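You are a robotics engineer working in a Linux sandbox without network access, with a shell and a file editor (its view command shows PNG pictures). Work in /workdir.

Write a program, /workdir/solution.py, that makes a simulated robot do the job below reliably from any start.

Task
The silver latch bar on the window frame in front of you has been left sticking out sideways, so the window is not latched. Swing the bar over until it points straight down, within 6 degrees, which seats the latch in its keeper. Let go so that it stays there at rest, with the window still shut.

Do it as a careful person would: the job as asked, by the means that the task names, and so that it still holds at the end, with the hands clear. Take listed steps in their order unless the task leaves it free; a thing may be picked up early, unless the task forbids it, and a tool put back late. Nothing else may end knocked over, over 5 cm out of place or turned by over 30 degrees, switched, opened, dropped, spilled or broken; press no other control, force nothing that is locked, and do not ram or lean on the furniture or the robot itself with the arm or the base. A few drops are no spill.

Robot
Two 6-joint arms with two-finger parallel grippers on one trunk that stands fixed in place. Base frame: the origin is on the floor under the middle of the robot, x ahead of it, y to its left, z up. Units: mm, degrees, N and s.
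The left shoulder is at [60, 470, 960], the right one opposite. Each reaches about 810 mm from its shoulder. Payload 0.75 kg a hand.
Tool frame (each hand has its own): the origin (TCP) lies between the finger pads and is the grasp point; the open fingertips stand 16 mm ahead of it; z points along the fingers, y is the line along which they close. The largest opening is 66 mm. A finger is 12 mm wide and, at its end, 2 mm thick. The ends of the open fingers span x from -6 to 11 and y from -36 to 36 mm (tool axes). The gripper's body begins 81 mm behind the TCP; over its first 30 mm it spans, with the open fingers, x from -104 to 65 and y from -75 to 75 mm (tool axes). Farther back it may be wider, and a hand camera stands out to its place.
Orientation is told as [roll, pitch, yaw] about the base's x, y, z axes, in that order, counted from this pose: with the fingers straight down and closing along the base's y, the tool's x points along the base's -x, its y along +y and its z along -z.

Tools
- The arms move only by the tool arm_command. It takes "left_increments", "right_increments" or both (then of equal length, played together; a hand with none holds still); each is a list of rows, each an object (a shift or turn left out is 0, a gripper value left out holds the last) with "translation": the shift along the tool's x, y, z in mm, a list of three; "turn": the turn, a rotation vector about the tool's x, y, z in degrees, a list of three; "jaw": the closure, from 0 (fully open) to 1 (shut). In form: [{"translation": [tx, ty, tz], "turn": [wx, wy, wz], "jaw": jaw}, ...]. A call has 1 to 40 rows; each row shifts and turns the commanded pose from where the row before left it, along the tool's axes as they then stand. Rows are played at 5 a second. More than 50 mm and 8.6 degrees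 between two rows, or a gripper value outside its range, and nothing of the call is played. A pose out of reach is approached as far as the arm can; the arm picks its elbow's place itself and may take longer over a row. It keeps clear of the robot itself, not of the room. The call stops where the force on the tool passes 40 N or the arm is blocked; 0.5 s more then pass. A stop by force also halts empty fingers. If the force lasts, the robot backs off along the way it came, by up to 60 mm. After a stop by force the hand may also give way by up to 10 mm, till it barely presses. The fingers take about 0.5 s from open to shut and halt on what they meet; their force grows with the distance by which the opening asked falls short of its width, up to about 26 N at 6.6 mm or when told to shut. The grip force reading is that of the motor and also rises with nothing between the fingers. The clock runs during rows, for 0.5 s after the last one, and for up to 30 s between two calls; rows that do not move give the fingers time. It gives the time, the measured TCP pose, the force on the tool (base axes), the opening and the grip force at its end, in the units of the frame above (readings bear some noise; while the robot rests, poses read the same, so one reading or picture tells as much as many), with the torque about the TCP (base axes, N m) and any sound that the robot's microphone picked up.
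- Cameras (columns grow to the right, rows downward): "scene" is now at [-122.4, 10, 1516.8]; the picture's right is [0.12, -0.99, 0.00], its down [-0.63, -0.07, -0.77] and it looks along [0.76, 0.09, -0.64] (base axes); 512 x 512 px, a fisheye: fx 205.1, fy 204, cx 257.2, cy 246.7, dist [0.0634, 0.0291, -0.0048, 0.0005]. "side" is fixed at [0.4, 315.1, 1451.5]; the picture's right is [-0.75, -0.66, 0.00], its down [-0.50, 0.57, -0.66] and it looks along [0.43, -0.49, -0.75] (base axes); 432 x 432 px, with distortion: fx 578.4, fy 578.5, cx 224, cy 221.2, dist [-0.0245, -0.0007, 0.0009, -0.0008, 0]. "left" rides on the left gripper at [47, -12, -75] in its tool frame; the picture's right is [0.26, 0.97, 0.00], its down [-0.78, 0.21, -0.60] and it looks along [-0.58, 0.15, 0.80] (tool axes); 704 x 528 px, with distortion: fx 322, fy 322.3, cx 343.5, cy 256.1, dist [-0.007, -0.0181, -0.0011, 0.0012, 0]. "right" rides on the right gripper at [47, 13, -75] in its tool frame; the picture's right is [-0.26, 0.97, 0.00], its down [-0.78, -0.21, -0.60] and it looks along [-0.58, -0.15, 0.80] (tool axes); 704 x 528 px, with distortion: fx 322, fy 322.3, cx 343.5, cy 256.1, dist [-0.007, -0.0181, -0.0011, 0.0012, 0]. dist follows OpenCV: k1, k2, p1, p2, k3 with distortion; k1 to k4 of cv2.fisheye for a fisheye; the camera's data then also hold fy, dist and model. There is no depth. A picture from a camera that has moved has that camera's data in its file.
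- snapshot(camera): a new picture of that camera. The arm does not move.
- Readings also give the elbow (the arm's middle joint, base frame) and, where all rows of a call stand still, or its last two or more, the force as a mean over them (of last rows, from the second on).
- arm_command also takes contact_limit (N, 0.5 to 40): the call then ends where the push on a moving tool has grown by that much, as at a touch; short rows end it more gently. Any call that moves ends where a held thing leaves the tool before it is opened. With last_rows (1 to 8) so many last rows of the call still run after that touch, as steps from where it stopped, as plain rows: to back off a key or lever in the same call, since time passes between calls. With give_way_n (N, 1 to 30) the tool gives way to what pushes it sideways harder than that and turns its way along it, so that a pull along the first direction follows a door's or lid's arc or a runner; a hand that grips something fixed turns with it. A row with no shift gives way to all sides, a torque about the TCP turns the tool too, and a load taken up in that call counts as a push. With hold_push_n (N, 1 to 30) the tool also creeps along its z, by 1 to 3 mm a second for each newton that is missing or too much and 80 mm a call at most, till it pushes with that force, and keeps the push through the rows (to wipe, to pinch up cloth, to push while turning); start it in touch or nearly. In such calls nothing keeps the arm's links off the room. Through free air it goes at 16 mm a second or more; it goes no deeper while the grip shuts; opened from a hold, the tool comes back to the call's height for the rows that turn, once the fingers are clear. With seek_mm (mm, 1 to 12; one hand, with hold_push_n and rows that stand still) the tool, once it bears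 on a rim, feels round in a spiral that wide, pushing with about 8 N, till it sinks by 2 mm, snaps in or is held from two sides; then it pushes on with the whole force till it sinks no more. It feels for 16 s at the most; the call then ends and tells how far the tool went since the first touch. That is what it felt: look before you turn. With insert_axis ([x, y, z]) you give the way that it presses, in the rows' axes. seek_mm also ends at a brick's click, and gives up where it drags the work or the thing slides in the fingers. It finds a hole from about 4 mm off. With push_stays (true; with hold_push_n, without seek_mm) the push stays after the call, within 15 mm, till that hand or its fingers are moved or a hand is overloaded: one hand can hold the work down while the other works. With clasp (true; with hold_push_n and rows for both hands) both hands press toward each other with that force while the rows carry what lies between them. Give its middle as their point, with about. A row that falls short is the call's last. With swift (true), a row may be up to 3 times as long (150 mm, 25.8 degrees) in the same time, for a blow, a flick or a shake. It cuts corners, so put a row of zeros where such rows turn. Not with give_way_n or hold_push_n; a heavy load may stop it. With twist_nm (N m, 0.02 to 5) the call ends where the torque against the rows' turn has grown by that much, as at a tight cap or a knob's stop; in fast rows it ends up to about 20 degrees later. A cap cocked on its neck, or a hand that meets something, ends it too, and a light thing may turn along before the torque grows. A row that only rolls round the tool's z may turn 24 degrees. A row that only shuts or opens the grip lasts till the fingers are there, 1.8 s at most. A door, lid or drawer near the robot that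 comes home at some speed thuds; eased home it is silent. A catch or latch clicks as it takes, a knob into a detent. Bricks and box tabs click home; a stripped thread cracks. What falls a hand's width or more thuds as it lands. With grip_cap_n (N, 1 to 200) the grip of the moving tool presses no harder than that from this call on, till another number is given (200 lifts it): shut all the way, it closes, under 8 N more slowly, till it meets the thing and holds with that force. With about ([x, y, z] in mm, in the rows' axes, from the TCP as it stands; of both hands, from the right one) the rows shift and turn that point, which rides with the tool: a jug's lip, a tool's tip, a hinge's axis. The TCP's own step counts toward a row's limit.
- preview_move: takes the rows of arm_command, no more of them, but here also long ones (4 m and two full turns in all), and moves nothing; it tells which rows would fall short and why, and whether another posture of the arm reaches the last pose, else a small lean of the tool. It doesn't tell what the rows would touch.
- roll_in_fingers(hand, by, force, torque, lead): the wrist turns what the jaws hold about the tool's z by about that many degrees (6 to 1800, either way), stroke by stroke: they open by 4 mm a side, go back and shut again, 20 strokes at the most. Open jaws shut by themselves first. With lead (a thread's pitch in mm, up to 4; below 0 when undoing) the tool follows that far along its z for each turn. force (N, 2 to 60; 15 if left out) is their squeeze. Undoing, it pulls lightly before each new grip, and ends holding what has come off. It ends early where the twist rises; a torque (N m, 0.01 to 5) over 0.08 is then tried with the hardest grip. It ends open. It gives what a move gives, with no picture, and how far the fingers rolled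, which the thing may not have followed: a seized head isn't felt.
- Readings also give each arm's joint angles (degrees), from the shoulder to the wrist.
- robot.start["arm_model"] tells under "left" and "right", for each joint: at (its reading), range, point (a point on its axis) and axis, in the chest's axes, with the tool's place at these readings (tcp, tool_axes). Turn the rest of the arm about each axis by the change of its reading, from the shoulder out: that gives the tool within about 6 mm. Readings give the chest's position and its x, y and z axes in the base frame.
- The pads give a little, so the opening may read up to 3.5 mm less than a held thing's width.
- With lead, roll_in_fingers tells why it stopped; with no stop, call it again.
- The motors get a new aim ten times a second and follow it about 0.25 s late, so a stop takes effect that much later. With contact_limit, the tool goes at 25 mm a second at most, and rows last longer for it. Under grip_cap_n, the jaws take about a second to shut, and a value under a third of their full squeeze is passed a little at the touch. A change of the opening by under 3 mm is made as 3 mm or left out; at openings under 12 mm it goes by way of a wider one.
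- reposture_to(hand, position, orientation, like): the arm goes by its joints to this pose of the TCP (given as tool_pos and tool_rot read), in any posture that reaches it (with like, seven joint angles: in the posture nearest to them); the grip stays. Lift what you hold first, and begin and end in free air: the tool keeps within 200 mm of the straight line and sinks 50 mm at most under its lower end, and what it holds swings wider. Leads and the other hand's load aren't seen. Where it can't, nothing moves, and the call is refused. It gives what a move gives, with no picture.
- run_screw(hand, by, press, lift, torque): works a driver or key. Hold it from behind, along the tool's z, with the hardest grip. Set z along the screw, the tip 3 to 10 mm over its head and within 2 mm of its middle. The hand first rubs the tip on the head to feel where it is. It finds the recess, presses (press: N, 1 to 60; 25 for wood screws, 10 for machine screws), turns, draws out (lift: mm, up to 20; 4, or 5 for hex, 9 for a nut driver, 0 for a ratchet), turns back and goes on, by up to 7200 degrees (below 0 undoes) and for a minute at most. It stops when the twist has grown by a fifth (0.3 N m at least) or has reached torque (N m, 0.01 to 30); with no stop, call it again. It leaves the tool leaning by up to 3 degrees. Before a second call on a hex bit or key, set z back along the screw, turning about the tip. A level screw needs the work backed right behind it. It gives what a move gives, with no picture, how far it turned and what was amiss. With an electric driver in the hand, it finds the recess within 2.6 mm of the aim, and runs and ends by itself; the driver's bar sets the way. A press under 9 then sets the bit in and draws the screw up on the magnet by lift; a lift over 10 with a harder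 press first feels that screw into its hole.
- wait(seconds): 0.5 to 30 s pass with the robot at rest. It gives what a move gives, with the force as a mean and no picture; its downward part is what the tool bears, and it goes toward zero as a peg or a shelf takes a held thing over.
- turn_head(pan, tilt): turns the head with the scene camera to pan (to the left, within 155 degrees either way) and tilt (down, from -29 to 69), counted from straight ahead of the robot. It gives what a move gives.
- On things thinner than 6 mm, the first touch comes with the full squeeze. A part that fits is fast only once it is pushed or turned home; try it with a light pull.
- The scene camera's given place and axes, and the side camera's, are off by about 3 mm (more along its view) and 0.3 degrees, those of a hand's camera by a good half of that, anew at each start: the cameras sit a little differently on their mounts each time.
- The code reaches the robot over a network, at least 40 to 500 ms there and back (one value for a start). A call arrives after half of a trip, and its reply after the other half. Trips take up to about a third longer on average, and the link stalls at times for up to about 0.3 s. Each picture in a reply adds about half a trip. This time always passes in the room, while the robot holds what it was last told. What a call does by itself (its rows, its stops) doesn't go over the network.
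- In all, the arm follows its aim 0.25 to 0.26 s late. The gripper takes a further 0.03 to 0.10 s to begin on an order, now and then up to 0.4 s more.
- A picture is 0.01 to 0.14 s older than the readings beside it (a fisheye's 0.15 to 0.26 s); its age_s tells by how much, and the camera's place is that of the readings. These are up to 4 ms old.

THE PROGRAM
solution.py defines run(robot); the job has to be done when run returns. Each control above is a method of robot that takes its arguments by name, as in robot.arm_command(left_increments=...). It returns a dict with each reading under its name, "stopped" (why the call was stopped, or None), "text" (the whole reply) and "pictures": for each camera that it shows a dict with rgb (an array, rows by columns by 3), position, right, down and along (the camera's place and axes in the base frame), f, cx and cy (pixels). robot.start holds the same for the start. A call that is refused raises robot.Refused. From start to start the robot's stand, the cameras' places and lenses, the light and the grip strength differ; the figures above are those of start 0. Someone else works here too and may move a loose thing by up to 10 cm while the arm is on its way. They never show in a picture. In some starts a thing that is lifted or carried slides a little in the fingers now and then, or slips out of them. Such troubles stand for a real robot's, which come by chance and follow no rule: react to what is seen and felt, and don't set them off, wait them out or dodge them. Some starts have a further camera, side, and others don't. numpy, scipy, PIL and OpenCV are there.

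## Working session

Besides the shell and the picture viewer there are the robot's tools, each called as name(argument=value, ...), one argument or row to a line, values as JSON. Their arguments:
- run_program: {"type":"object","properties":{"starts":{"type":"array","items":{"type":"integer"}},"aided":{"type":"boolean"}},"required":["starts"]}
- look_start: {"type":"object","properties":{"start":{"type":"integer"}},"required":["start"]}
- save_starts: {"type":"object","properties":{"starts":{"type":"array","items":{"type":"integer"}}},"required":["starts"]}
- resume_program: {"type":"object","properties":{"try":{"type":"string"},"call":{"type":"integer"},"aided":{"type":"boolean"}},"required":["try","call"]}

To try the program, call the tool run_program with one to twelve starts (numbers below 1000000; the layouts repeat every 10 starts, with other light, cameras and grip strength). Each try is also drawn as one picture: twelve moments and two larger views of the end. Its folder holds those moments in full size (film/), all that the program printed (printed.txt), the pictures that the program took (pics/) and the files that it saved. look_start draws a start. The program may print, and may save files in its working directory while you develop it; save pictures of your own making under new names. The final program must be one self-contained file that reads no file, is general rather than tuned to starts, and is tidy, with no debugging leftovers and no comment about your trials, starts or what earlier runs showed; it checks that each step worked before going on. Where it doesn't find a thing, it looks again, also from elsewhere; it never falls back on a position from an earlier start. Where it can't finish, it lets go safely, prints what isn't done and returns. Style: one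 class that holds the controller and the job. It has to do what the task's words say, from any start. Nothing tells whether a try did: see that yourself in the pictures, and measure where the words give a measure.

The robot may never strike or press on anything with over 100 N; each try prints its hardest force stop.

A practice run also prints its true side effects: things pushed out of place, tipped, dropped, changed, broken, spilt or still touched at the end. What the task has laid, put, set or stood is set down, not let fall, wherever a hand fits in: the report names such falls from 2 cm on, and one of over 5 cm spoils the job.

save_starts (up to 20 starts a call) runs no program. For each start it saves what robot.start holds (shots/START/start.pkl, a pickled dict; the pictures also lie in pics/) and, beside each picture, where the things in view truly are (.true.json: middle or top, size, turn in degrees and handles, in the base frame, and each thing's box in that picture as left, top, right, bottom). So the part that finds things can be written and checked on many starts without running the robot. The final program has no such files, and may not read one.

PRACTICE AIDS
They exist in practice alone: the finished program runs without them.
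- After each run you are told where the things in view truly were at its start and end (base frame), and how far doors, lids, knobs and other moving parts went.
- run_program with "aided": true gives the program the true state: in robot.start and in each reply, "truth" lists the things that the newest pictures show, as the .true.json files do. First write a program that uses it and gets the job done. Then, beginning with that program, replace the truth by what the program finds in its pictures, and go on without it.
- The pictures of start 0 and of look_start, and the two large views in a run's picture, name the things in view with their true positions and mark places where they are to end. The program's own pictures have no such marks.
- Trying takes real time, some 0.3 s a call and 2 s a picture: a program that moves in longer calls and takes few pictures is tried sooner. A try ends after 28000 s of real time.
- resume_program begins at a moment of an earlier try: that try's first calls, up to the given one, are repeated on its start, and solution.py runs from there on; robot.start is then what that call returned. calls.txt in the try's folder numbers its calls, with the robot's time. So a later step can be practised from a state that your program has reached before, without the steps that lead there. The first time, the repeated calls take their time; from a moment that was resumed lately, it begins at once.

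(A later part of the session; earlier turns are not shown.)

```bash
cd /workdir && cat dev/core.py && cat dev/mk.sh
```

```text
"""Latch a window by swinging its handle from sideways to straight down.

The hand cameras find the handle by its outline. The window's own lines tell how
each camera really stands, which the joint readings give only roughly. One hand then
takes the bar in the notch between its nearly closed fingertips and pushes it round
to its stop, and both hands look at the result from a distance.

Units: mm, degrees, N. The bar's angle is 0 straight down and +90 to the robot's left.
"""
from itertools import product

import cv2
import numpy as np
from scipy.optimize import least_squares
from scipy.spatial.transform import Rotation

AHEAD, LEFT, UP = np.eye(3)
FINGERS_DOWN = np.diag([-1.0, 1.0, -1.0])
SIGN = {"left": 1, "right": -1}

# The handle's shape, from its pivot on the face of the sash.
BAR_LENGTH = 120.3
BAR_STANDOFF = np.polyfit([0, 0.5, 1], [42.0, 42.1, 39.7], 2)
BAR_RADIUS = np.polyfit([0, 0.5, 1], [9.1, 8.55, 7.5], 2)
NECK_RADIUS = 10.3
NECK_FOOT = 7.3
WORKSPACE = np.array([[280, -400, 550], [620, 400, 1250]])

# The robot: edges of an open fingertip (tool axes), and joint stiffness in N m/rad.
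FINGERTIP = np.array([[-13.9, 37.0, -14.0], [-0.5, 32.7, 16.0], [10.0, 32.7, 16.0], [14.2, 51.7, -14.0]])
FULL_OPENING = 66.0
WRIST = np.array([0.0, 0.0, -199.7])
JOINT_STIFFNESS = np.array([140.0, 180.0, np.inf, 200.0, 45.0, 50.0, 12.0])
JOINT_DOUBT = np.radians([1.0, 1.0, 1.0, 1.0, 2.5, 2.5, 2.5])

# The push.
NOTCH_GAP = 8.0
PUSH_RADIUS = 108.0
TILT = 15.0
LEAN = (58.0, 45.0)
MAX_PUSH = 30.0
FAIR_MATCH = 0.4
GOOD_MATCH = 0.55
GOOD_ANGLE = 3.0


class Trouble(Exception):
    """A step did not work."""


def unit(v):
    return v / np.linalg.norm(v, axis=-1, keepdims=True)


def turn_matrix(radians):
    return Rotation.from_rotvec(radians).as_matrix()


def turn_vector(matrix):
    return Rotation.from_matrix(matrix).as_rotvec()


def tool_axes(roll_pitch_yaw):
    return Rotation.from_euler("xyz", roll_pitch_yaw, degrees=True).as_matrix() @ FINGERS_DOWN


def in_workspace(points):
    return bool(((points > WORKSPACE[0]) & (points < WORKSPACE[1])).all())


def bar_direction(angle):
    return np.sin(np.radians(angle)) * LEFT - np.cos(np.radians(angle)) * UP


def bar_axis(pivot, angle, parts):
    """Points on the bar's centre line, at these parts of its length."""
    return (pivot + np.multiply.outer(parts * BAR_LENGTH, bar_direction(angle))
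            - np.multiply.outer(np.polyval(BAR_STANDOFF, parts), AHEAD))


def project(view, points):
    local = (points - view["eye"]) @ view["axes"].T
    return view["focal"] * local[..., :2] / np.maximum(local[..., 2:], 1.0) + view["centre"]


def sight_lines(view, pixels):
    flat = (pixels - view["centre"]) / view["focal"]
    return unit(np.column_stack([flat, np.ones(len(flat))]) @ view["axes"])


def edge_pixels(view, points, tangents):
    """Where edge points show in the picture, and the edges' normals there."""
    pixels = project(view, points)
    along = unit(project(view, points + tangents) - pixels)
    return pixels, along[:, ::-1] * [1, -1]


def edge_field(image, floor):
    """Edges as two channels, (cos, sin) of twice their angle: in units of the grain, and saturated."""
    gx, gy = cv2.Sobel(image, -1, 1, 0, scale=1 / 8), cv2.Sobel(image, -1, 0, 1, scale=1 / 8)
    energy = (gx * gx + gy * gy).mean(2)
    grain = max(floor, 8 * float(np.median(energy)))
    raw = np.dstack([(gx * gx - gy * gy).mean(2), (2 * gx * gy).mean(2)]) / grain
    return raw, raw / (energy / grain + 1)[..., None]


def smoothed(image, blur=1.0):
    return cv2.GaussianBlur(image.astype(np.float32), (0, 0), blur)


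def doubled(normals):
    x, y = normals.T
    return np.column_stack([x * x - y * y, 2 * x * y])


def edge_match(view, field, points, tangents, weights, shifts):
    """How well an outline lies on the picture's edges, -1 to 1, for each shift of it."""
    wanted = (doubled(edge_pixels(view, points, tangents)[1]) * weights[:, None]).ravel()
    scores = []
    for some in np.array_split(shifts, len(shifts) // 5000 + 1):
        pixels = project(view, points + some[:, None]).astype(np.float32)
        scores.append(cv2.remap(field, pixels, None, cv2.INTER_LINEAR).reshape(len(some), -1) @ wanted)
    return np.concatenate(scores)


def lattice(*ranges):
    return np.stack(np.meshgrid(*ranges, indexing="ij"), -1).reshape(-1, len(ranges))


def tube_sides(centres, along, radii, eye):
    """The two lines that bound a round tube as seen from the eye."""
    toward = eye - centres
    toward -= (toward * along).sum(1, keepdims=True) * along
    sine = np.minimum(radii / np.linalg.norm(toward, axis=1), 0.99)[:, None]
    toward = unit(toward)
    side = np.cross(along, toward) * np.sqrt(1 - sine ** 2)
    return np.vstack([centres + radii[:, None] * (sine * toward + s * side) for s in (1, -1)])


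def handle_outline(pivot, angle, eye):
    """Points, tangents and weights of the handle's outline; hidden points weigh nothing."""
    parts = np.linspace(0.1, 0.97, 16)
    centres = bar_axis(pivot, angle, parts)
    along = unit(bar_axis(pivot, angle, parts + 0.01) - centres)
    bar = tube_sides(centres, along, np.polyval(BAR_RADIUS, parts), eye)

    around = np.linspace(0, 2 * np.pi, 16, endpoint=False)[:, None]
    across = np.cross(AHEAD, bar_direction(angle))
    end_out = np.cos(around) * np.cross(across, along[-1]) + np.sin(around) * across
    end = bar_axis(pivot, angle, 1.0) + np.polyval(BAR_RADIUS, 1.0) * end_out
    to_eye = unit(eye - end)
    end_seen = (to_eye @ along[-1] > 0.1) | ((to_eye * end_out).sum(1) > 0)

    neck_centres = pivot - np.linspace(NECK_FOOT + 3, 40, 8)[:, None] * AHEAD
    neck = tube_sides(neck_centres, np.tile(AHEAD, (8, 1)), np.full(8, NECK_RADIUS), eye)
    foot_out = np.cos(around) * LEFT + np.sin(around) * UP
    foot = pivot - NECK_FOOT * AHEAD + NECK_RADIUS * foot_out
    foot_seen = (unit(eye - foot) * foot_out).sum(1) > 0.15

    behind = np.vstack([neck, foot])
    to_bar = bar_axis(pivot, angle, np.linspace(0, 1, 25)) - behind[:, None]
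    nearer = (to_bar * unit(eye - behind)[:, None]).sum(2)
    hidden = (((to_bar ** 2).sum(2) - nearer ** 2 < NECK_RADIUS ** 2) & (nearer > -5)).any(1)

    groups = ((0.45, np.ones(32)), (0.2, end_seen), (0.25, ~hidden[:16]), (0.1, foot_seen & ~hidden[16:]))
    weights = np.concatenate([share * seen / max(seen.sum(), 6) for share, seen in groups])
    tangents = np.vstack([along, along, np.cross(along[-1], end_out),
                          np.tile(AHEAD, (16, 1)), np.cross(AHEAD, foot_out)])
    return np.vstack([bar, end, behind]), tangents, weights / weights.sum()


def attitude_error(view):
    """The turn vector that makes the window's lines in the picture level and upright, or None."""
    grey = cv2.cvtColor(view["rgb"], cv2.COLOR_RGB2GRAY)
    lines = cv2.createLineSegmentDetector().detect(grey)[0]
    if lines is None:
        return None
    ends = lines.reshape(-1, 2, 2)
    lengths = np.linalg.norm(ends[:, 1] - ends[:, 0], axis=1)
    dark = (grey < 0.4 * np.percentile(grey, 85)).astype(np.uint8)
    fingers = cv2.dilate(cv2.erode(dark, np.ones((9, 9))), np.ones((17, 17)))
    middles = np.clip(ends.mean(1).astype(int), 0, np.array(grey.shape[::-1]) - 1)
    keep = (lengths > 25) & (fingers[middles[:, 1], middles[:, 0]] == 0)
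    if keep.sum() < 10:
        return None
    first, second, lengths = sight_lines(view, ends[keep, 0]), sight_lines(view, ends[keep, 1]), lengths[keep]
    normals, sights = unit(np.cross(first, second)), unit(first + second)

    def slants(turns):
        """Each line's slant from level and from upright, in radians."""
        directions = turn_matrix(turns)[..., 1:, :]
        return directions @ normals.T / np.sqrt(np.maximum(1 - (directions @ sights.T) ** 2, 0.02))

    turns = lattice(*[np.radians(np.arange(-11, 11.5))] * 3)
    votes = np.exp(-0.5 * (np.abs(slants(turns)).min(1) / 0.012) ** 2) @ lengths
    turn = turns[(votes * np.exp(-0.5 * (turns ** 2).sum(1) / np.radians(12) ** 2)).argmax()]
    for spread in (0.015, 0.008, 0.005):
        pick = np.abs(slants(turn)).argmin(0), np.arange(len(lengths))
        weights = np.sqrt(lengths / 50) * np.exp(-0.25 * (slants(turn)[pick] / spread) ** 2)
        fit = least_squares(lambda t: np.append(slants(t)[pick] * weights / 0.005, t / 0.1), turn)
        turn = fit.x
    doubt = np.degrees(np.sqrt(np.trace(np.linalg.inv(fit.jac.T @ fit.jac))))
    return turn if doubt < 1.0 else None


def make_view(picture):
    """An undistorted picture with its edges and its camera."""
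    focal, centre = np.array([picture["f"], picture["fy"]]), np.array([picture["cx"], picture["cy"]])
    lens = np.array([[focal[0], 0, centre[0]], [0, focal[1], centre[1]], [0, 0, 1]])
    rgb = cv2.undistort(np.ascontiguousarray(picture["rgb"]), lens, np.array(picture["dist"], float))
    smooth = smoothed(rgb)
    strength, edges = edge_field(smooth, 2.0)
    sharp_edges = edge_field(smooth - smoothed(smooth, 1.2), 0.05)[1]  # blind to the shading of round things
    return {"rgb": rgb, "strength": strength, "edges": edges, "sharp_edges": sharp_edges,
            "focal": focal, "centre": centre,
            "eye": np.array(picture["position"], float),
            "axes": np.array([picture[k] for k in ("right", "down", "along")], float)}


def snap_to_edges(view, pivot, angle, doubt, angle_free):
    """Refine the handle's place, and its angle if that is free, to a fraction of a pixel."""
    first = state = np.append(pivot, angle)
    for reach in (4, 3, 2):
        points, tangents, weights = handle_outline(state[:3], state[3], view["eye"])
        pixels, normals = edge_pixels(view, points, tangents)
        steps = np.arange(-reach, reach + 0.1, 0.25)
        probes = (pixels[:, None] + steps[:, None] * normals[:, None]).astype(np.float32)
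        profile = (cv2.remap(view["strength"], probes, None, cv2.INTER_CUBIC) * doubled(normals)[:, None]).sum(2)
        inner = profile[:, 1:-1]
        peaks = np.where((inner > profile[:, :-2]) & (inner >= profile[:, 2:]) & (inner > 0), inner, 0)
        best = (peaks ** 0.25 * np.exp(-0.8 * (steps[1:-1] / reach) ** 2)).argmax(1)
        height = peaks[np.arange(len(best)), best]
        found = pixels + steps[1:-1][best, None] * normals
        trust = np.sqrt(height / (height + 4)) * (weights > 0)

        def misfit(s):
            off = ((project(view, handle_outline(s[:3], s[3], view["eye"])[0]) - found) * normals).sum(1)
            return np.append(trust * off, (s - first) / [doubt, doubt, doubt, 10 if angle_free else 0.01])

        state = least_squares(misfit, state, loss="cauchy", f_scale=0.7, max_nfev=15).x
    return state[:3], state[3]


def fit_handle(view, pivot, angles, reach):
    """The handle's (score, pivot, angle) that fits best within reach of a guess."""
    def scores(place, angle, shifts):
        return edge_match(view, view["sharp_edges"], *handle_outline(place, angle, view["eye"]), shifts)

    fits = []
    for angle in angles:
        sight = bar_axis(pivot, angle, 0.3) - view["eye"]
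        step = np.linalg.norm(sight) / view["focal"][0]
        sideways = unit(np.cross(sight, AHEAD + UP))
        plane = lattice(*[np.arange(-reach, reach + step, step)] * 2) @ [sideways, np.cross(unit(sight), sideways)]
        for depth in np.linspace(-reach, reach, int(reach / 2) + 1):
            shifts = plane + depth * unit(sight)
            found = scores(pivot, angle, shifts)
            fits.append((found.max(), pivot + shifts[found.argmax()], angle))
    snapped = [snap_to_edges(view, place, angle, reach / 4, len(angles) > 1)
               for _, place, angle in best_distinct(fits, 3, 6)]
    return max(((scores(place, angle, np.zeros((1, 3)))[0], place, angle) for place, angle in snapped),
               key=lambda fit: fit[0])


def search_handle(view, half=12, keep=20):
    """Guesses (score, pivot, angle) at a sideways handle, from tiles of the picture at half size."""
    pad = 2 * half + 1
    field = edge_field(smoothed(cv2.resize(view["rgb"], None, fx=0.5, fy=0.5, interpolation=cv2.INTER_AREA)), 2.0)[1]
    height, width = field.shape[:2]
    tiles = np.lib.stride_tricks.sliding_window_view(
        np.pad(field, ((pad, pad), (pad, pad), (0, 0))), (pad, pad), axis=(0, 1))
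    guesses = []
    for tile in lattice(np.arange(half, width, pad), np.arange(half, height, pad)):
        sight = sight_lines(view, 2.0 * tile[None])[0]
        for distance, angle in lattice(np.geomspace(200, 650, 20), (90, -90)):
            offset = bar_axis(np.zeros(3), angle, 0.3)
            pivot = view["eye"] + distance * sight - offset
            if not in_workspace(pivot):
                continue
            points, tangents, weights = handle_outline(pivot, angle, view["eye"])
            pixels, normals = edge_pixels(view, points, tangents)
            corner = np.clip(np.round(pixels / 2 - 0.25).astype(int) + pad - half, 0, [width + pad, height + pad])
            scores = np.tensordot(doubled(normals) * weights[:, None], tiles[corner[:, 1], corner[:, 0]], 2)
            best = tile + np.array(np.unravel_index(scores.argmax(), scores.shape))[::-1] - half
            place = view["eye"] + distance * sight_lines(view, 2.0 * best[None])[0] - offset
            guesses.append((scores.max(), place, angle))
    return best_distinct(guesses, keep)


def best_distinct(guesses, keep, apart=25):
    """The best guesses (score, place, angle) that differ from each other."""
    chosen = []
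    for guess in sorted(guesses, key=lambda guess: -guess[0]):
        if all(np.linalg.norm(guess[1] - other[1]) > apart or guess[2] != other[2] for other in chosen):
            chosen.append(guess)
            if len(chosen) == keep:
                break
    return chosen


def cross_fits(views):
    """The handle's fit in each of two views, where their guesses' sight lines cross; or None."""
    corner = bar_axis(np.zeros(3), 0, 0.0)
    eyes = np.array([view["eye"] for view in views])
    crossings = []
    for first, second in product(*[view["guesses"] for view in views]):
        lines = unit(np.array([first[1], second[1]]) + corner - eyes)
        ranges = np.linalg.lstsq(lines.T * [1, -1], eyes[1] - eyes[0], rcond=None)[0]
        places = eyes + ranges[:, None] * lines - corner
        if first[2] == second[2] and in_workspace(places) and np.linalg.norm(places[0] - places[1]) < 40:
            crossings.append((first[0] + second[0], places, first[2]))
    pairs = [[fit_handle(view, place, [angle], 24) for view, place in zip(views, places)]
             for _, places, angle in best_distinct(crossings, 5)]
    pairs = [(a, b) for a, b in pairs if min(a[0], b[0]) > FAIR_MATCH and a[0] + b[0] > 2 * GOOD_MATCH
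             and np.linalg.norm(a[1] - b[1]) < 50]
    return max(pairs, key=lambda pair: pair[0][0] + pair[1][0], default=None)


def fingertip_shift(views):
    """How far the open fingertips show from where they should, in views given in tool axes."""
    parts = np.linspace(0.1, 0.9, 8)[:, None]
    lines = [(a * [1, s, 1], b * [1, s, 1]) for a, b in zip(FINGERTIP, FINGERTIP[1:]) for s in (1, -1)]
    points = np.vstack([a + parts * (b - a) for a, b in lines])
    tangents = np.vstack([np.tile(unit(b - a), (len(parts), 1)) for a, b in lines])
    field = np.mean([smoothed(view["edges"]) for view in views], 0)
    shifts = lattice(*[np.arange(-8, 8.1, step) for step in (0.5, 0.33, 1.0)])
    scores = edge_match(views[0], field, points, tangents, np.full(len(points), 1 / len(points)), shifts)
    return shifts[scores.argmax()] if scores.max() > 0.25 else np.zeros(3)
cd /workdir/dev; cat core.py job.py hook.py > ../solution.py; echo "SNAP=${1:-0}" >> ../solution.py
```

```bash
cd /workdir && cat dev/job.py && cat dev/hook.py
```

```text
class WindowLatcher:
    def __init__(self, robot):
        self.robot = robot
        self.reading = robot.start
        self.aim = {hand: self.pose(hand) for hand in SIGN}
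        self.levellings = {hand: [] for hand in SIGN}        # joint axes, and the attitude error seen with them
        self.offsets = {hand: np.zeros(7) for hand in SIGN}  # what the joint readings are off by
        self.finger_views = {hand: [] for hand in SIGN}
        self.far_pivots = {}       # the handle's pivot as each hand sees it from its lookout
        self.hand = None           # the working hand: the one on whose side the bar sticks out
        self.pivot = None          # the pivot as that hand finds it from close by
        self.angle = None
        self.tip_shift = np.zeros(3)
        self.sighted = False
        self.lag = np.zeros(3)     # how far the working hand trails its aim on the way to the bar
        self.at_window = False

    # ---- controller

    def pose(self, hand):
        return np.array(self.reading[f"{hand}_tool_pos"]), tool_axes(self.reading[f"{hand}_tool_rot"])

    def call(self, control, hand, goal, arguments):
        """Run a control that ends at the goal; tell whether it ran without a stop."""
        try:
            self.reading = control(**arguments)
        except self.robot.Refused as refusal:
            raise Trouble(f"a move of the {hand} hand was refused: {refusal}") from refusal
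        self.aim[hand] = self.pose(hand) if self.reading["stopped"] else goal
        return not self.reading["stopped"]

    def move(self, hand, goal, step=20.0):
        """Go straight to the goal in rows of this length."""
        (position, axes), (goal_position, goal_axes) = self.aim[hand], goal
        shift, turn = goal_position - position, turn_vector(axes.T @ goal_axes)
        count = int(np.clip(np.ceil(max(np.linalg.norm(shift) / step, np.degrees(np.linalg.norm(turn)) / 5)), 1, 40))
        rows = [{"translation": (shift / count @ axes @ turn_matrix(turn * k / count)).tolist(),
                 "turn": np.degrees(turn / count).tolist()} for k in range(count)]
        return self.call(self.robot.arm_command, hand, goal, {f"{hand}_increments": rows})

    def check_arrival(self, hand, goal):
        if self.reading["stopped"]:
            raise Trouble(f"the {hand} hand was stopped: {self.reading['stopped']}")
        if np.linalg.norm(self.pose(hand)[0] - goal[0]) > 45:
            raise Trouble(f"the {hand} hand cannot reach {goal[0].round()}")

    def travel(self, hand, goal, step=20.0):
        """A move through free air, which has to arrive."""
        self.move(hand, goal, step)
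        self.check_arrival(hand, goal)

    def reposture(self, hand, goal, wrist_pitch):
        """Go by the joints, to a posture with the forearm unrolled and the wrist bent this way."""
        position, axes = goal
        angles = Rotation.from_matrix(axes @ FINGERS_DOWN).as_euler("xyz", degrees=True)
        self.call(self.robot.reposture_to, hand, goal,
                  {"hand": hand, "position": position.tolist(), "orientation": angles.tolist(),
                   "like": [55, 0, 0, 135, -20, wrist_pitch, 0]})
        self.check_arrival(hand, goal)

    def set_gap(self, hand, gap):
        rows = [{"jaw": 1 - gap / FULL_OPENING}] * 3
        self.call(self.robot.arm_command, hand, self.aim[hand], {f"{hand}_increments": rows})
        if abs(self.reading[f"{hand}_finger_gap"] - gap) > 4:
            raise Trouble(f"the {hand} fingers do not go to an opening of {gap:.0f} mm")

    def jacobian(self, hand, point):
        """How a point of the hand shifts and turns for each radian of each joint."""
        model = self.robot.start["arm_model"][hand]
        turned, moved = np.eye(3), np.array(self.reading["chest position"], float)
        shifts, spins = [], []
        for axis, on_axis, was, now in zip(np.array(model["axis"]), np.array(model["point"]), model["at"],
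                                           self.reading[f"{hand}_joint angles"]):
            spins.append(turned @ axis)
            shifts.append(np.cross(spins[-1], point - turned @ on_axis - moved))
            joint = turn_matrix(axis * np.radians(now - was))
            turned, moved = turned @ joint, moved + turned @ (on_axis - joint @ on_axis)
        return np.array(shifts).T, np.array(spins).T

    def compliance(self, point):
        """How far a point of the working hand shifts (mm) and turns (rad) for each newton on it."""
        shifts, spins = self.jacobian(self.hand, point)
        joint_turns = shifts.T / 1000 / JOINT_STIFFNESS[:, None]
        return shifts @ joint_turns, spins @ joint_turns

    def calibrate(self, hand, error):
        """Fit the joints' offsets to this attitude error and to all earlier ones."""
        self.levellings[hand].append((self.jacobian(hand, np.zeros(3))[1], error))
        spins, errors = (np.array(part) for part in zip(*self.levellings[hand]))
        weights = np.full(len(errors), 1 / np.radians(0.2))
        for _ in range(10):
            matrix = np.vstack([*(spins * weights[:, None, None]), np.diag(1 / JOINT_DOUBT)])
            self.offsets[hand] = np.linalg.lstsq(matrix, np.append(errors * weights[:, None], np.zeros(7)), rcond=None)[0]
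            weights = 1 / np.hypot(np.radians(0.2), np.linalg.norm(spins @ self.offsets[hand] - errors, axis=1))

    def correction(self, hand):
        """The turn about the wrist from the hand's reading to its true attitude."""
        return turn_matrix(self.jacobian(hand, np.zeros(3))[1] @ self.offsets[hand])

    # ---- where the working hand and the bar meet

    def hand_axes(self, angle, more_lean=0.0):
        """The hand's true attitude for a bar at this angle, with the fingers closing across the bar."""
        sign = SIGN[self.hand]
        lean = np.interp(sign * angle, (0, 90), LEAN) + more_lean
        fingers = np.sin(np.radians(TILT)) * AHEAD + np.cos(np.radians(TILT)) * bar_direction(-sign * lean)
        closing = unit(np.cross(fingers, bar_direction(angle)))
        return np.column_stack([np.cross(closing, fingers), closing, fingers])

    def seat(self, angle):
        """Where the bar's centre line passes the fingertips' middle, in tool axes, when it bears on both."""
        toward_bar = unit(np.cross(bar_direction(angle) @ self.hand_axes(angle), [0, 1, 0]))
        half_tip = (FINGERTIP[2] - FINGERTIP[1]) / 2
        depth = np.sqrt(np.polyval(BAR_RADIUS, PUSH_RADIUS / BAR_LENGTH) ** 2 - (NOTCH_GAP / 2) ** 2)
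        middle = (FINGERTIP[1] + half_tip) * [1, 0, 1] + self.tip_shift
        return middle + (depth + abs(half_tip @ toward_bar)) * toward_bar

    def seat_now(self, angle):
        position, axes = self.pose(self.hand)
        return position + axes @ WRIST + self.correction(self.hand) @ axes @ (self.seat(angle) - WRIST)

    def push_point(self, angle):
        return bar_axis(self.pivot, angle, PUSH_RADIUS / BAR_LENGTH)

    def seat_pose(self, angle, offset, turn=(0, 0, 0)):
        """The pose, as the arm reads it, that puts the seat so far off its place on the bar."""
        true_axes = turn_matrix(turn) @ self.hand_axes(angle)
        axes = self.correction(self.hand).T @ true_axes
        return self.push_point(angle) + offset - true_axes @ (self.seat(angle) - WRIST) - axes @ WRIST, axes

    def onward(self, angle):
        """The way in which the bar's end moves toward straight down."""
        return bar_direction(angle - 90 * SIGN[self.hand])

    def way_out(self, angle):
        """Back along the fingers, but parallel to the window: the gap before it is narrow."""
        return -unit(self.hand_axes(angle)[:, 2] * [0, 1, 1])

    def lookout_pose(self, hand, yaw=60.0, height=960.0):
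        """Fingers down over the robot's own mounting plate, the camera toward the window."""
        return np.array([190.0, 190.0 * SIGN[hand], height]), tool_axes([0, 0, -yaw * SIGN[hand]])

    def entry_pose(self):
        """Over the gap before the window, clear of the bar."""
        sideways = 90 * SIGN[self.hand]
        return self.seat_pose(sideways, 130 * self.way_out(sideways))

    def staging_pose(self):
        """Clear of the window, with the wrist bent as it is for the push."""
        sign = SIGN[self.hand]
        position = np.array([min(240.0, self.pivot[0] - 120), 130.0 * sign, max(915.0, self.pivot[2] + 145)])
        return position, self.hand_axes(90 * sign, 10)

    # ---- seeing

    def look(self, hand):
        """A view from the hand's camera, with the camera where it truly is."""
        view = make_view(self.robot.snapshot(camera=hand)["pictures"][hand])
        position, axes = self.pose(hand)
        self.finger_views[hand].append(dict(view, eye=(view["eye"] - position) @ axes, axes=view["axes"] @ axes))
        error = attitude_error(view)
        if error is not None:
            self.calibrate(hand, error)
        wrist, turn = position + axes @ WRIST, self.correction(hand)
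        self.note("look", hand, np.degrees(error) if error is not None else "none", np.degrees(turn_vector(turn)))
        return dict(view, eye=wrist + turn @ (view["eye"] - wrist), axes=view["axes"] @ turn.T)

    def look_with_both(self, yaw, height):
        views = {}
        for hand in SIGN:
            self.travel(hand, self.lookout_pose(hand, yaw, height))
            views[hand] = self.look(hand)
        return views

    def find_handle(self):
        """Look with both hands, from one place after another, until their views agree."""
        seen = {hand: [] for hand in SIGN}
        for yaw, height in ((60, 960), (45, 990), (72, 930), (55, 1120), (25, 960), (30, 1200)):
            for hand, view in self.look_with_both(yaw, height).items():
                if self.levellings[hand]:
                    seen[hand].append(dict(view, guesses=search_handle(view)))
            for views in product(*[reversed(views[-3:]) for views in seen.values()]):
                fits = cross_fits(views)
                if fits:
                    self.note("found", *fits[0], *fits[1])
                    self.far_pivots = {hand: fit[1] for hand, fit in zip(SIGN, fits)}
                    self.angle = 90.0 * np.sign(fits[0][2])
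                    self.hand = "left" if self.angle > 0 else "right"
                    self.pivot = self.far_pivots[self.hand]
                    return
        raise Trouble("no sideways handle was found")

    def sight_handle(self):
        """Measure the pivot again on the way in, until three views from there agree."""
        sideways, places, agreed = 90 * SIGN[self.hand], [], 0
        for standoff, back in ((140, 60), (105, 38), (75, 22), (120, 50), (160, 40), (95, 15), (90, 30)):
            position, axes = self.seat_pose(sideways, standoff * self.way_out(sideways) - back * AHEAD)
            self.travel(self.hand, (position - self.lag, axes))
            self.lag = np.clip(self.pose(self.hand)[0] - self.aim[self.hand][0], -6, 6)
            score, place, _ = fit_handle(self.look(self.hand), self.pivot, [self.angle], 10 if agreed else 32)
            self.note("sight", standoff, score, place)
            if score > FAIR_MATCH:
                if any(np.linalg.norm(other - place) < 5 for other in places):
                    self.pivot, agreed = place, agreed + 1
                places.append(place)
            if agreed == 2:
                self.tip_shift = fingertip_shift(self.finger_views[self.hand])
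                self.note("tips", self.tip_shift)
                return
        raise Trouble("the handle could not be seen well from close by")

    def measure_angle(self):
        """Look at the bar from both lookouts and take the angle that they show."""
        angles = SIGN[self.hand] * np.arange(0, 91, 3)
        for yaw, height in ((60, 960), (50, 930), (68, 1000)):
            fits = [fit_handle(view, self.far_pivots[hand], angles, 8)
                    for hand, view in self.look_with_both(yaw, height).items()]
            self.note("measure", *fits[0], *fits[1])
            seen = [angle for score, _, angle in fits if score > FAIR_MATCH]
            if len(seen) == 2 and np.ptp(seen) < 6:
                self.angle = float(np.mean(seen))
                return
        raise Trouble("the bar's angle could not be seen")

    # ---- the job

    def enter(self):
        """Bend the wrist for the push and go to the gap before the window."""
        self.reposture(self.hand, self.staging_pose(), -25)
        self.at_window = True
        if self.sighted:
            self.travel(self.hand, self.entry_pose())
        else:
            self.sight_handle()
            self.sighted = True

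    def line_up(self):
        """Bring the notch between the fingertips to just short of the bar."""
        self.set_gap(self.hand, NOTCH_GAP)
        back = -self.onward(self.angle)
        for standoff in (38, 22, 13, 11, 9, 7, 6):
            position, axes = self.seat_pose(self.angle, back * standoff)
            self.travel(self.hand, (position - self.lag, axes), 20 if standoff > 30 else 8)
            miss = self.seat_now(self.angle) - self.push_point(self.angle) - back * standoff
            self.lag = np.clip(self.lag + miss, -20, 20)
            self.note("near", standoff, miss)
            if standoff < 20 and abs(miss[0]) < 1.0:
                return
        if abs(miss[0]) > 3:
            raise Trouble("the fingertips could not be lined up with the bar")

    def push(self):
        """Push the bar round in short steps, harder where it falls behind, until its stop holds it."""
        sign = SIGN[self.hand]
        centre = (self.push_point(0) + self.push_point(180)) / 2
        to_go, force, held, radius = sign * self.angle, 0.0, 0, PUSH_RADIUS
        for count in range(40):
            goal = to_go - (3 if count == 0 else np.clip(to_go / 3, 1.5, 9))
            angle = sign * max(goal, 0)
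            onward = self.onward(sign * goal)
            shift, turn = self.compliance(self.seat_now(angle))
            load = force * (onward + 0.1 * AHEAD)  # the part toward the window keeps the sash shut
            target = centre + radius * bar_direction(sign * goal) + shift @ load - self.lag
            ran = self.move(self.hand, self.seat_pose(angle, target - self.push_point(angle), turn @ load),
                            5 if goal > 8 else 1.5)
            aside, side, up = self.seat_now(angle) - centre
            before, to_go = to_go, sign * np.degrees(np.arctan2(side, -up))
            self.note("push", goal, to_go, np.hypot(side, up), aside, force)
            self.angle = sign * np.clip(to_go, 0, 90)
            if abs(aside) > 8:
                self.pivot = self.pivot - 4 * np.sign(aside) * AHEAD
                raise Trouble("the bar slipped out of the fingertips")
            held = held + 1 if before - to_go < 0.6 else 0
            if not ran or to_go < -6 or held >= (6 if to_go > 3 else 2 if to_go > 1 else 1):
                return
            behind = np.radians(to_go - goal) * radius
            force = np.clip(force + 0.7 * behind / (onward @ shift @ onward), 0, MAX_PUSH)
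            radius = np.clip(np.hypot(side, up), PUSH_RADIUS - 5, PUSH_RADIUS + 3)

    def withdraw(self):
        """Take the push off, leave along the window, open the fingers and go back to the lookout."""
        if not self.at_window:
            return
        hand = self.hand
        position, axes = self.pose(hand)
        for distance in (8, 20, 50):
            self.move(hand, (position + distance * self.way_out(self.angle), axes), 10)
        self.travel(hand, self.entry_pose())
        self.travel(hand, self.staging_pose())
        self.at_window = False
        self.set_gap(hand, FULL_OPENING)
        self.reposture(hand, self.lookout_pose(hand), 70)

    def note(self, *a):
        pass

    def run(self):
        try:
            self.find_handle()
            for _ in range(4):
                try:
                    self.enter()
                    self.line_up()
                    self.push()
                except Trouble as trouble:
                    print("Backing off:", trouble)
                self.withdraw()
                self.measure_angle()
                if abs(self.angle) < GOOD_ANGLE:
                    print(f"Latched: the bar stands {abs(self.angle):.1f} degrees from straight down.")
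                    return
            print(f"Not done: the bar still stands {abs(self.angle):.0f} degrees from straight down.")
        except Trouble as trouble:
            print("Not done:", trouble)


def run(robot):
    WindowLatcher(robot).run()


import pickle
L=[]
class Spy:
    def __init__(s,r): s.r=r;s.start=r.start;s.Refused=r.Refused;s.log=[];s.truth=r.start.get('truth');s.n=0
    def __getattr__(s,k):
        f=getattr(s.r,k)
        def g(**kw):
            r=f(**kw);s.n+=1
            if r.get('truth'): s.truth=r['truth']
            s.log.append(('%d_%s'%(s.n,kw.get('camera',k)),r,None))
            ex=[l for l in r['text'].split('\n') if not l.startswith(('clock','left_','right_','chest','head p','left joints','right joints','stops so','taken'))]
            if ex: print('  !!',s.n,str(ex)[:150]);L.append('  !! %d %s'%(s.n,ex))
            return r
        return g
def run(robot):
    L.clear()
    spy=Spy(robot)
    class D(WindowLatcher):
        def note(s,tag,*a):
            h=s.hand;r=s.reading
            tr=[t['now'] for t in r.get('truth') or [] if 'handle' in t['name']]
            L.append(' '.join(map(str,[spy.n,tag,*[np.round(x,2 if np.ndim(x)==0 and abs(x)<1 else 1) if not isinstance(x,str) else x for x in a],*(['| F',r[h+'_ft_force'],'%.0f'%np.linalg.norm(r[h+'_ft_force']),'gap',r[h+'_finger_gap'],'q',np.round(r[h+'_joint angles']).astype(int)[[1,4,5]],'T',tr] if tag in('push','near') else [])])))
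            if SNAP and tag=='push' and spy.n%4==0: spy.snapshot(camera=h)
    try: D(spy).run()
    finally: pickle.dump(spy.log,open('log.pkl','wb'));open('notes.txt','w').write('\n'.join(L)+'\n')
```

```bash
cd /workdir && ls; cat dev/summ.py; python3 dev/summ.py 007
```

```text
dev
pics
runs
shots
solution.py
start0
import sys,glob,re
for d in sorted(glob.glob('/workdir/runs/%s_*'%sys.argv[1]),key=lambda d:int(d.split('start')[1])):
    L=open(d+'/notes.txt').read().split('\n');P=[l for l in L if ' push ' in l]
    def f(l):
        t=l.split();return '%s/%s r%s x%s f%s F%s g%s'%(t[3],t[-1].strip('[]'),t[4],t[5],t[6],t[t.index('gap')-1],t[t.index('gap')+1])
    print(d.split('_')[-1],'found',[re.findall(r'(?:found|90.0) (0\.\d+)',l) for l in L if ' found ' in l][0],'sight',[l.split()[3] for l in L if ' sight ' in l],'near',sum(' near ' in l for l in L),'push',len(P),'meas',[re.findall(r'\] (\S+)',l)+re.findall(r'(\S+) \[',l) for l in L if ' measure ' in l])
    if P: print('    ',' | '.join(f(P[k]) for k in (1,len(P)//3,-3,-2,-1) if len(P)>3))
start3 found ['0.61', '0.84'] sight ['0.75', '0.8', '0.78'] near 4 push 16 meas [['-0.2', '-0.06', '0.76', '0.72']]
     86.4/85.1 r104.3 x-0.73 f2.5 F22 g9.2 | 57.3/55.8 r103.6 x-1.8 f9.8 F21 g8.9 | 3.5/1.8 r100.6 x-0.41 f16.2 F32 g9.6 | 1.6/-0.0 r100.3 x-0.45 f15.2 F31 g9.6 | 1.6/-0.0 r100.5 x-0.2 f14.9 F5 g10.0
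start4 found ['0.61', '0.84'] sight ['0.76', '0.79', '0.76'] near 3 push 15 meas [['0.02', '-5.8', '0.72', '0.63']]
     84.4/83.3 r102.8 x0.15 f3.2 F23 g8.7 | 51.9/51.5 r101.6 x-0.36 f8.7 F25 g9.5 | 3.3/2.3 r101.3 x-0.71 f6.5 F32 g10.1 | 1.3/0.5 r101.2 x-0.74 f5.9 F34 g10.1 | 1.1/-0.0 r101.8 x-0.53 f5.5 F2 g10.4
start5 found ['0.71', '0.87'] sight ['0.76', '0.83', '0.72'] near 3 push 14 meas [['0.79', '-0.7', '0.58', '0.7']]
     85.6/84.0 r101.7 x2.1 f2.7 F24 g9.4 | 64.6/62.5 r100.5 x2.7 f8.5 F21 g9.4 | 6.9/4.8 r97.5 x5.2 f7.7 F31 g10.0 | 2.9/1.0 r97.4 x5.2 f7.2 F32 g10.0 | 1.8/-0.0 r98.7 x5.6 f5.7 F3 g10.2
start6 found ['0.62', '0.82'] sight ['0.75', '0.81', '0.8'] near 6 push 15 meas [['-0.54', '-0.07', '0.76', '0.67']]
     84.0/83.7 r104.5 x-2.2 f2.0 F23 g8.1 | 52.2/51.9 r103.8 x-3.3 f6.7 F25 g7.8 | 4.3/3.6 r103.3 x-5.4 f9.3 F34 g8.1 | 2.3/1.5 r103.5 x-5.3 f8.8 F36 g8.1 | 0.83/-0.0 r103.5 x-5.6 f8.4 F1 g8.4
start7 found ['0.59', '0.78'] sight ['0.68', '0.71', '0.69'] near 3 push 14 meas [['0.03', '-1.7', '0.65', '0.55']]
     83.6/83.0 r103.0 x0.04 f2.5 F26 g8.4 | 59.3/58.1 r102.0 x0.34 f6.8 F24 g8.4 | 5.7/3.0 r99.6 x0.67 f6.0 F32 g8.4 | 2.9/0.4 r99.2 x0.62 f5.4 F34 g8.4 | 2.5/-0.0 r101.6 x0.64 f4.7 F1 g8.7
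start8 found ['0.67', '0.82'] sight ['0.71', '0.74', '0.72'] near 3 push 14 meas [['0.62', '-0.43', '0.67', '0.63']]
     85.3/84.5 r101.1 x0.45 f2.3 F23 g9.5 | 64.0/63.1 r99.9 x0.19 f8.4 F22 g9.2 | 6.6/5.9 r98.5 x0.09 f10.3 F32 g9.9 | 2.7/2.1 r98.3 x0.01 f8.9 F30 g9.9 | 0.42/-0.0 r99.5 x0.03 f7.4 F4 g10.5
start9 found ['0.51', '0.79'] sight ['0.63', '0.63', '0.62'] near 3 push 15 meas [['2.3', '0.03', '0.68', '0.7']]
     85.8/85.4 r98.9 x0.4 f2.0 F26 g8.8 | 55.4/55.1 r98.2 x0.98 f8.9 F24 g8.8 | 2.8/1.5 r102.5 x1.5 f3.7 F34 g9.0 | 1.4/0.2 r103.0 x1.7 f3.2 F35 g9.0 | 0.54/-0.0 r105.5 x1.6 f3.3 F6 g12.5
start10 found ['0.56', '0.86'] sight ['0.8', '0.83', '0.81'] near 5 push 14 meas [['-0.11', '0.39', '0.85', '0.71']]
     84.2/84.6 r100.2 x0.02 f1.6 F16 g11.9 | 62.1/61.9 r99.1 x0.46 f6.9 F23 g9.4 | 5.9/5.4 r97.7 x1.2 f7.1 F36 g10.0 | 2.8/2.2 r97.7 x1.5 f6.2 F36 g10.1 | 1.1/-0.0 r100.0 x0.93 f5.3 F7 g7.1
start11 found ['0.71', '0.74'] sight ['0.74', '0.75', '0.71'] near 7 push 17 meas [['0.76', '-5.2', '0.71', '0.64']]
     84.3/83.7 r106.2 x0.08 f1.8 F22 g7.9 | 54.2/53.6 r105.5 x-0.94 f10.6 F23 g7.6 | 1.6/1.2 r103.6 x-0.04 f17.4 F29 g7.9 | 0.27/-0.0 r103.7 x0.16 f17.1 F39 g7.9 | 0.38/-0.0 r104.0 x0.25 f17.2 F1 g8.2
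start12 found ['0.66', '0.89'] sight ['0.73', '0.74', '0.74'] near 4 push 15 meas [['-0.14', '-0.11', '0.7', '0.79']]
     84.9/83.7 r101.8 x-1.8 f2.5 F26 g10.0 | 55.2/53.4 r100.3 x-1.7 f9.3 F25 g9.8 | 3.8/1.7 r98.4 x-2.5 f9.8 F34 g9.8 | 1.9/-0.0 r98.2 x-2.6 f9.0 F40 g9.6 | 2.0/-0.0 r99.9 x-2.7 f8.7 F2 g10.0
```

```bash
cd /workdir && cat dev/t11.py; cat dev/off.py; ls runs | tail -20; cat runs/007_*start4/notes.txt | cut -c1-220
```

```text
from off import *
ims=[]
for run in sys.argv[1:]:
    P=load(run)
    for p,p0 in zip(P[-2:],P[:2]):
        if p['true']['now']>1: continue
        v=view(p);g=fit_handle(view(p0),np.array(p['true']['pivot']),[90],24)[1]
        sc,q,a=fit_handle(v,g,np.arange(0,91,3),12);print(run,p['cam'],'%.2f %.1f'%(sc,a),(q-g).round(1));ims.append(draw(v,q,a,'%s %.1f'%(run,a),380))
sheet(ims,5)
import pickle,sys,numpy as np,cv2
from core import *
def load(run):
    log=pickle.load(open(f'/workdir/runs/{run}/log.pkl','rb'));out=[];rd=None
    for tag,r,c in log:
        if 'left_tool_pos' in r: rd=r
        for cn,p in r['pictures'].items():
            t=[t for t in r.get('truth',[]) if 'handle' in t['name']]
            out.append(dict(p,tag=tag,cam=cn,rd=rd,true=t[0] if t else None))
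    return out
def draw(v,pv,th,txt='',n=400):
    P,T,w=handle_outline(np.array(pv,float),th,v['eye']);uv=project(v,P[w>0]);c=(uv.max(0)+uv.min(0))/2;half=max(np.abs(uv-c).max()*1.3,30);sc=n/2/half
    im=cv2.warpAffine(v['rgb'],np.array([[sc,0,n/2-sc*c[0]],[0,sc,n/2-sc*c[1]]]),(n,n),flags=cv2.INTER_CUBIC)
    for q in (uv-c)*sc+n/2: cv2.circle(im,(int(q[0]*16),int(q[1]*16)),20,(255,0,0),-1,cv2.LINE_AA,4)
    cv2.putText(im,txt,(3,14),0,.5,(0,0,255),2)
    return im
def sheet(ims,n=5,name='/workdir/dev/z.png'):
    ims=list(ims)
    while len(ims)%n: ims.append(ims[0]*0)
    cv2.imwrite(name,np.vstack([np.hstack(ims[i:i+n]) for i in range(0,len(ims),n)])[:,:,::-1])
def view(p):
    h=p['cam'];r=p['rd'];v=make_view(p);P,A=np.array(r[h+'_tool_pos']),tool_axes(r[h+'_tool_rot'])
    v['mounted']=dict(v,eye=(v['eye']-P)@A,axes=v['axes']@A)
    e=attitude_error(v);v['error']=E=turn_matrix(e if e is not None else np.zeros(3));w=P+A@WRIST
    v['eye']=w+E@(v['eye']-w);v['axes']=v['axes']@E.T;return v
np.set_printoptions(suppress=True,linewidth=200)
def deg(E): return np.degrees(turn_vector(E)).round(1) if E is not None else None
005_start3
005_start4
005_start5
005_start6
005_start7
005_start8
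005_start9
006_start0
006_start1
006_start2
007_start10
007_start11
007_start12
007_start3
007_start4
007_start5
007_start6
007_start7
007_start8
007_start9
2 look left [-0.6 -0.3  0.6] [-0.5 -0.3  0.6]
4 look right [-1.9 -1.8  1.2] [-1.9 -1.8  1.2]
4 found 0.61 [366.1 -23.5 768.6] 90.0 0.84 [365.  -27.3 770.3] 90.0
7 look left [-0.6  0.6  0.3] [-0.6  0.5  0.2]
7 sight 140 0.76 [366.3 -22.9 767.9]
9 look left [-0.6  0.5  0.4] [-0.6  0.5  0.3]
9 sight 105 0.79 [367.  -23.4 767.3]
11 look left [-0.5  0.5  0.4] [-0.6  0.5  0.4]
11 sight 75 0.76 [366.7 -22.8 767.4]
11 tips [ 0.5  1.9 -1. ]
13 near 38 [-0.4  0.  -0.7] | F [-6.1, 8.7, 4.9] 12 gap 8.7 q [ 20 -49 -18] T [90.0]
14 near 22 [-0.3 -0.4 -0.9] | F [-6.4, 6.5, 7.0] 11 gap 8.7 q [ 23 -44 -20] T [90.0]
15 near 13 [ 0.6 -0.9 -0.5] | F [-5.4, 5.9, 7.5] 11 gap 8.7 q [ 25 -42 -21] T [90.0]
16 push 87.0 91.5 104.0 1.5 0.0 | F [-5.8, 8.4, 16.1] 19 gap 9.0 q [ 27 -36 -24] T [89.8]
17 push 82.5 84.4 102.8 0.15 3.2 | F [-9.8, 13.2, 15.8] 23 gap 8.7 q [ 30 -34 -26] T [83.3]
18 push 75.4 76.6 101.9 -0.07 4.6 | F [-8.6, 10.0, 18.3] 23 gap 9.2 q [ 33 -32 -28] T [76.1]
19 push 67.6 68.8 101.8 -0.32 5.7 | F [-8.1, 12.3, 19.2] 24 gap 9.2 q [ 36 -30 -32] T [68.2]
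20 push 59.8 60.8 101.5 -0.02 7.0 | F [-6.5, 11.3, 19.5] 23 gap 9.5 q [ 40 -28 -34] T [60.2]
21 push 51.8 51.9 101.6 -0.36 8.7 | F [-8.1, 13.2, 19.5] 25 gap 9.5 q [ 43 -27 -37] T [51.5]
22 push 42.9 43.3 101.5 -0.26 8.9 | F [-7.2, 14.8, 18.6] 25 gap 9.5 q [ 46 -26 -39] T [42.9]
23 push 34.3 34.4 101.5 -0.16 9.7 | F [-9.0, 21.3, 17.4] 29 gap 9.8 q [ 50 -25 -40] T [33.9]
24 push 25.4 24.5 101.6 -0.38 10.1 | F [-9.6, 21.1, 18.1] 29 gap 9.8 q [ 52 -24 -41] T [23.9]
25 push 16.3 16.0 101.5 -0.41 8.4 | F [-8.6, 21.9, 17.9] 30 gap 10.1 q [ 55 -23 -42] T [15.2]
26 push 10.7 9.6 101.4 -0.37 8.0 | F [-10.3, 24.5, 17.8] 32 gap 10.1 q [ 56 -23 -42] T [8.8]
27 push 6.4 6.0 101.4 -0.53 6.9 | F [-11.2, 24.6, 16.1] 31 gap 10.1 q [ 57 -22 -42] T [5.0]
28 push 4.0 3.3 101.3 -0.71 6.5 | F [-11.4, 24.5, 17.7] 32 gap 10.1 q [ 57 -22 -42] T [2.3]
29 push 1.8 1.3 101.2 -0.74 5.9 | F [-11.4, 26.0, 17.8] 34 gap 10.1 q [ 58 -22 -42] T [0.5]
  !! 30 ['stopped in row 3 (left hand): the force on the tool passed its limit at 40 N (the readings are from after the stop); the commanded pose is now the measured one']
30 push -0.19 1.1 101.8 -0.53 5.5 | F [1.5, -0.3, -0.3] 2 gap 10.4 q [ 58 -22 -42] T [-0.0]
  !! 31 ['stopped in row 1 (left hand): the held thing left the tool; the commanded pose is now the measured one']
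39 look left [-0.6 -0.4  0.5] [-0.5 -0.2  0.7]
41 look right [-1.9 -1.8  1.3] [-1.9 -1.8  1.2]
41 measure 0.72 [367.6 -24.6 765.9] 0.02 0.63 [361.9 -26.  769.8] -5.8
```

```bash
cd /workdir/dev && python3 t11.py 007_start4 007_start11 007_start7 007_start9 007_start5
```

```text
007_start4 left 0.72 -0.2 [0.5 0.2 0.7]
007_start4 right 0.65 -6.2 [-2.2  3.  -2.6]
007_start11 left 0.71 1.0 [-1.3  1.3  0.8]
007_start11 right 0.64 -5.4 [-2.4  1.  -0.6]
007_start7 left 0.64 0.2 [-0.3 -1.2  3.3]
007_start7 right 0.59 -4.9 [-1.7  3.6 -8.3]
007_start9 left 0.69 2.0 [-4.9  7.9  6.8]
007_start9 right 0.71 -0.4 [ 3.4  1.3 -4.6]
007_start5 left 0.62 11.7 [  4.9 -11.8 -10.6]
007_start5 right 0.68 -1.8 [  2.4   4.8 -10.8]
```

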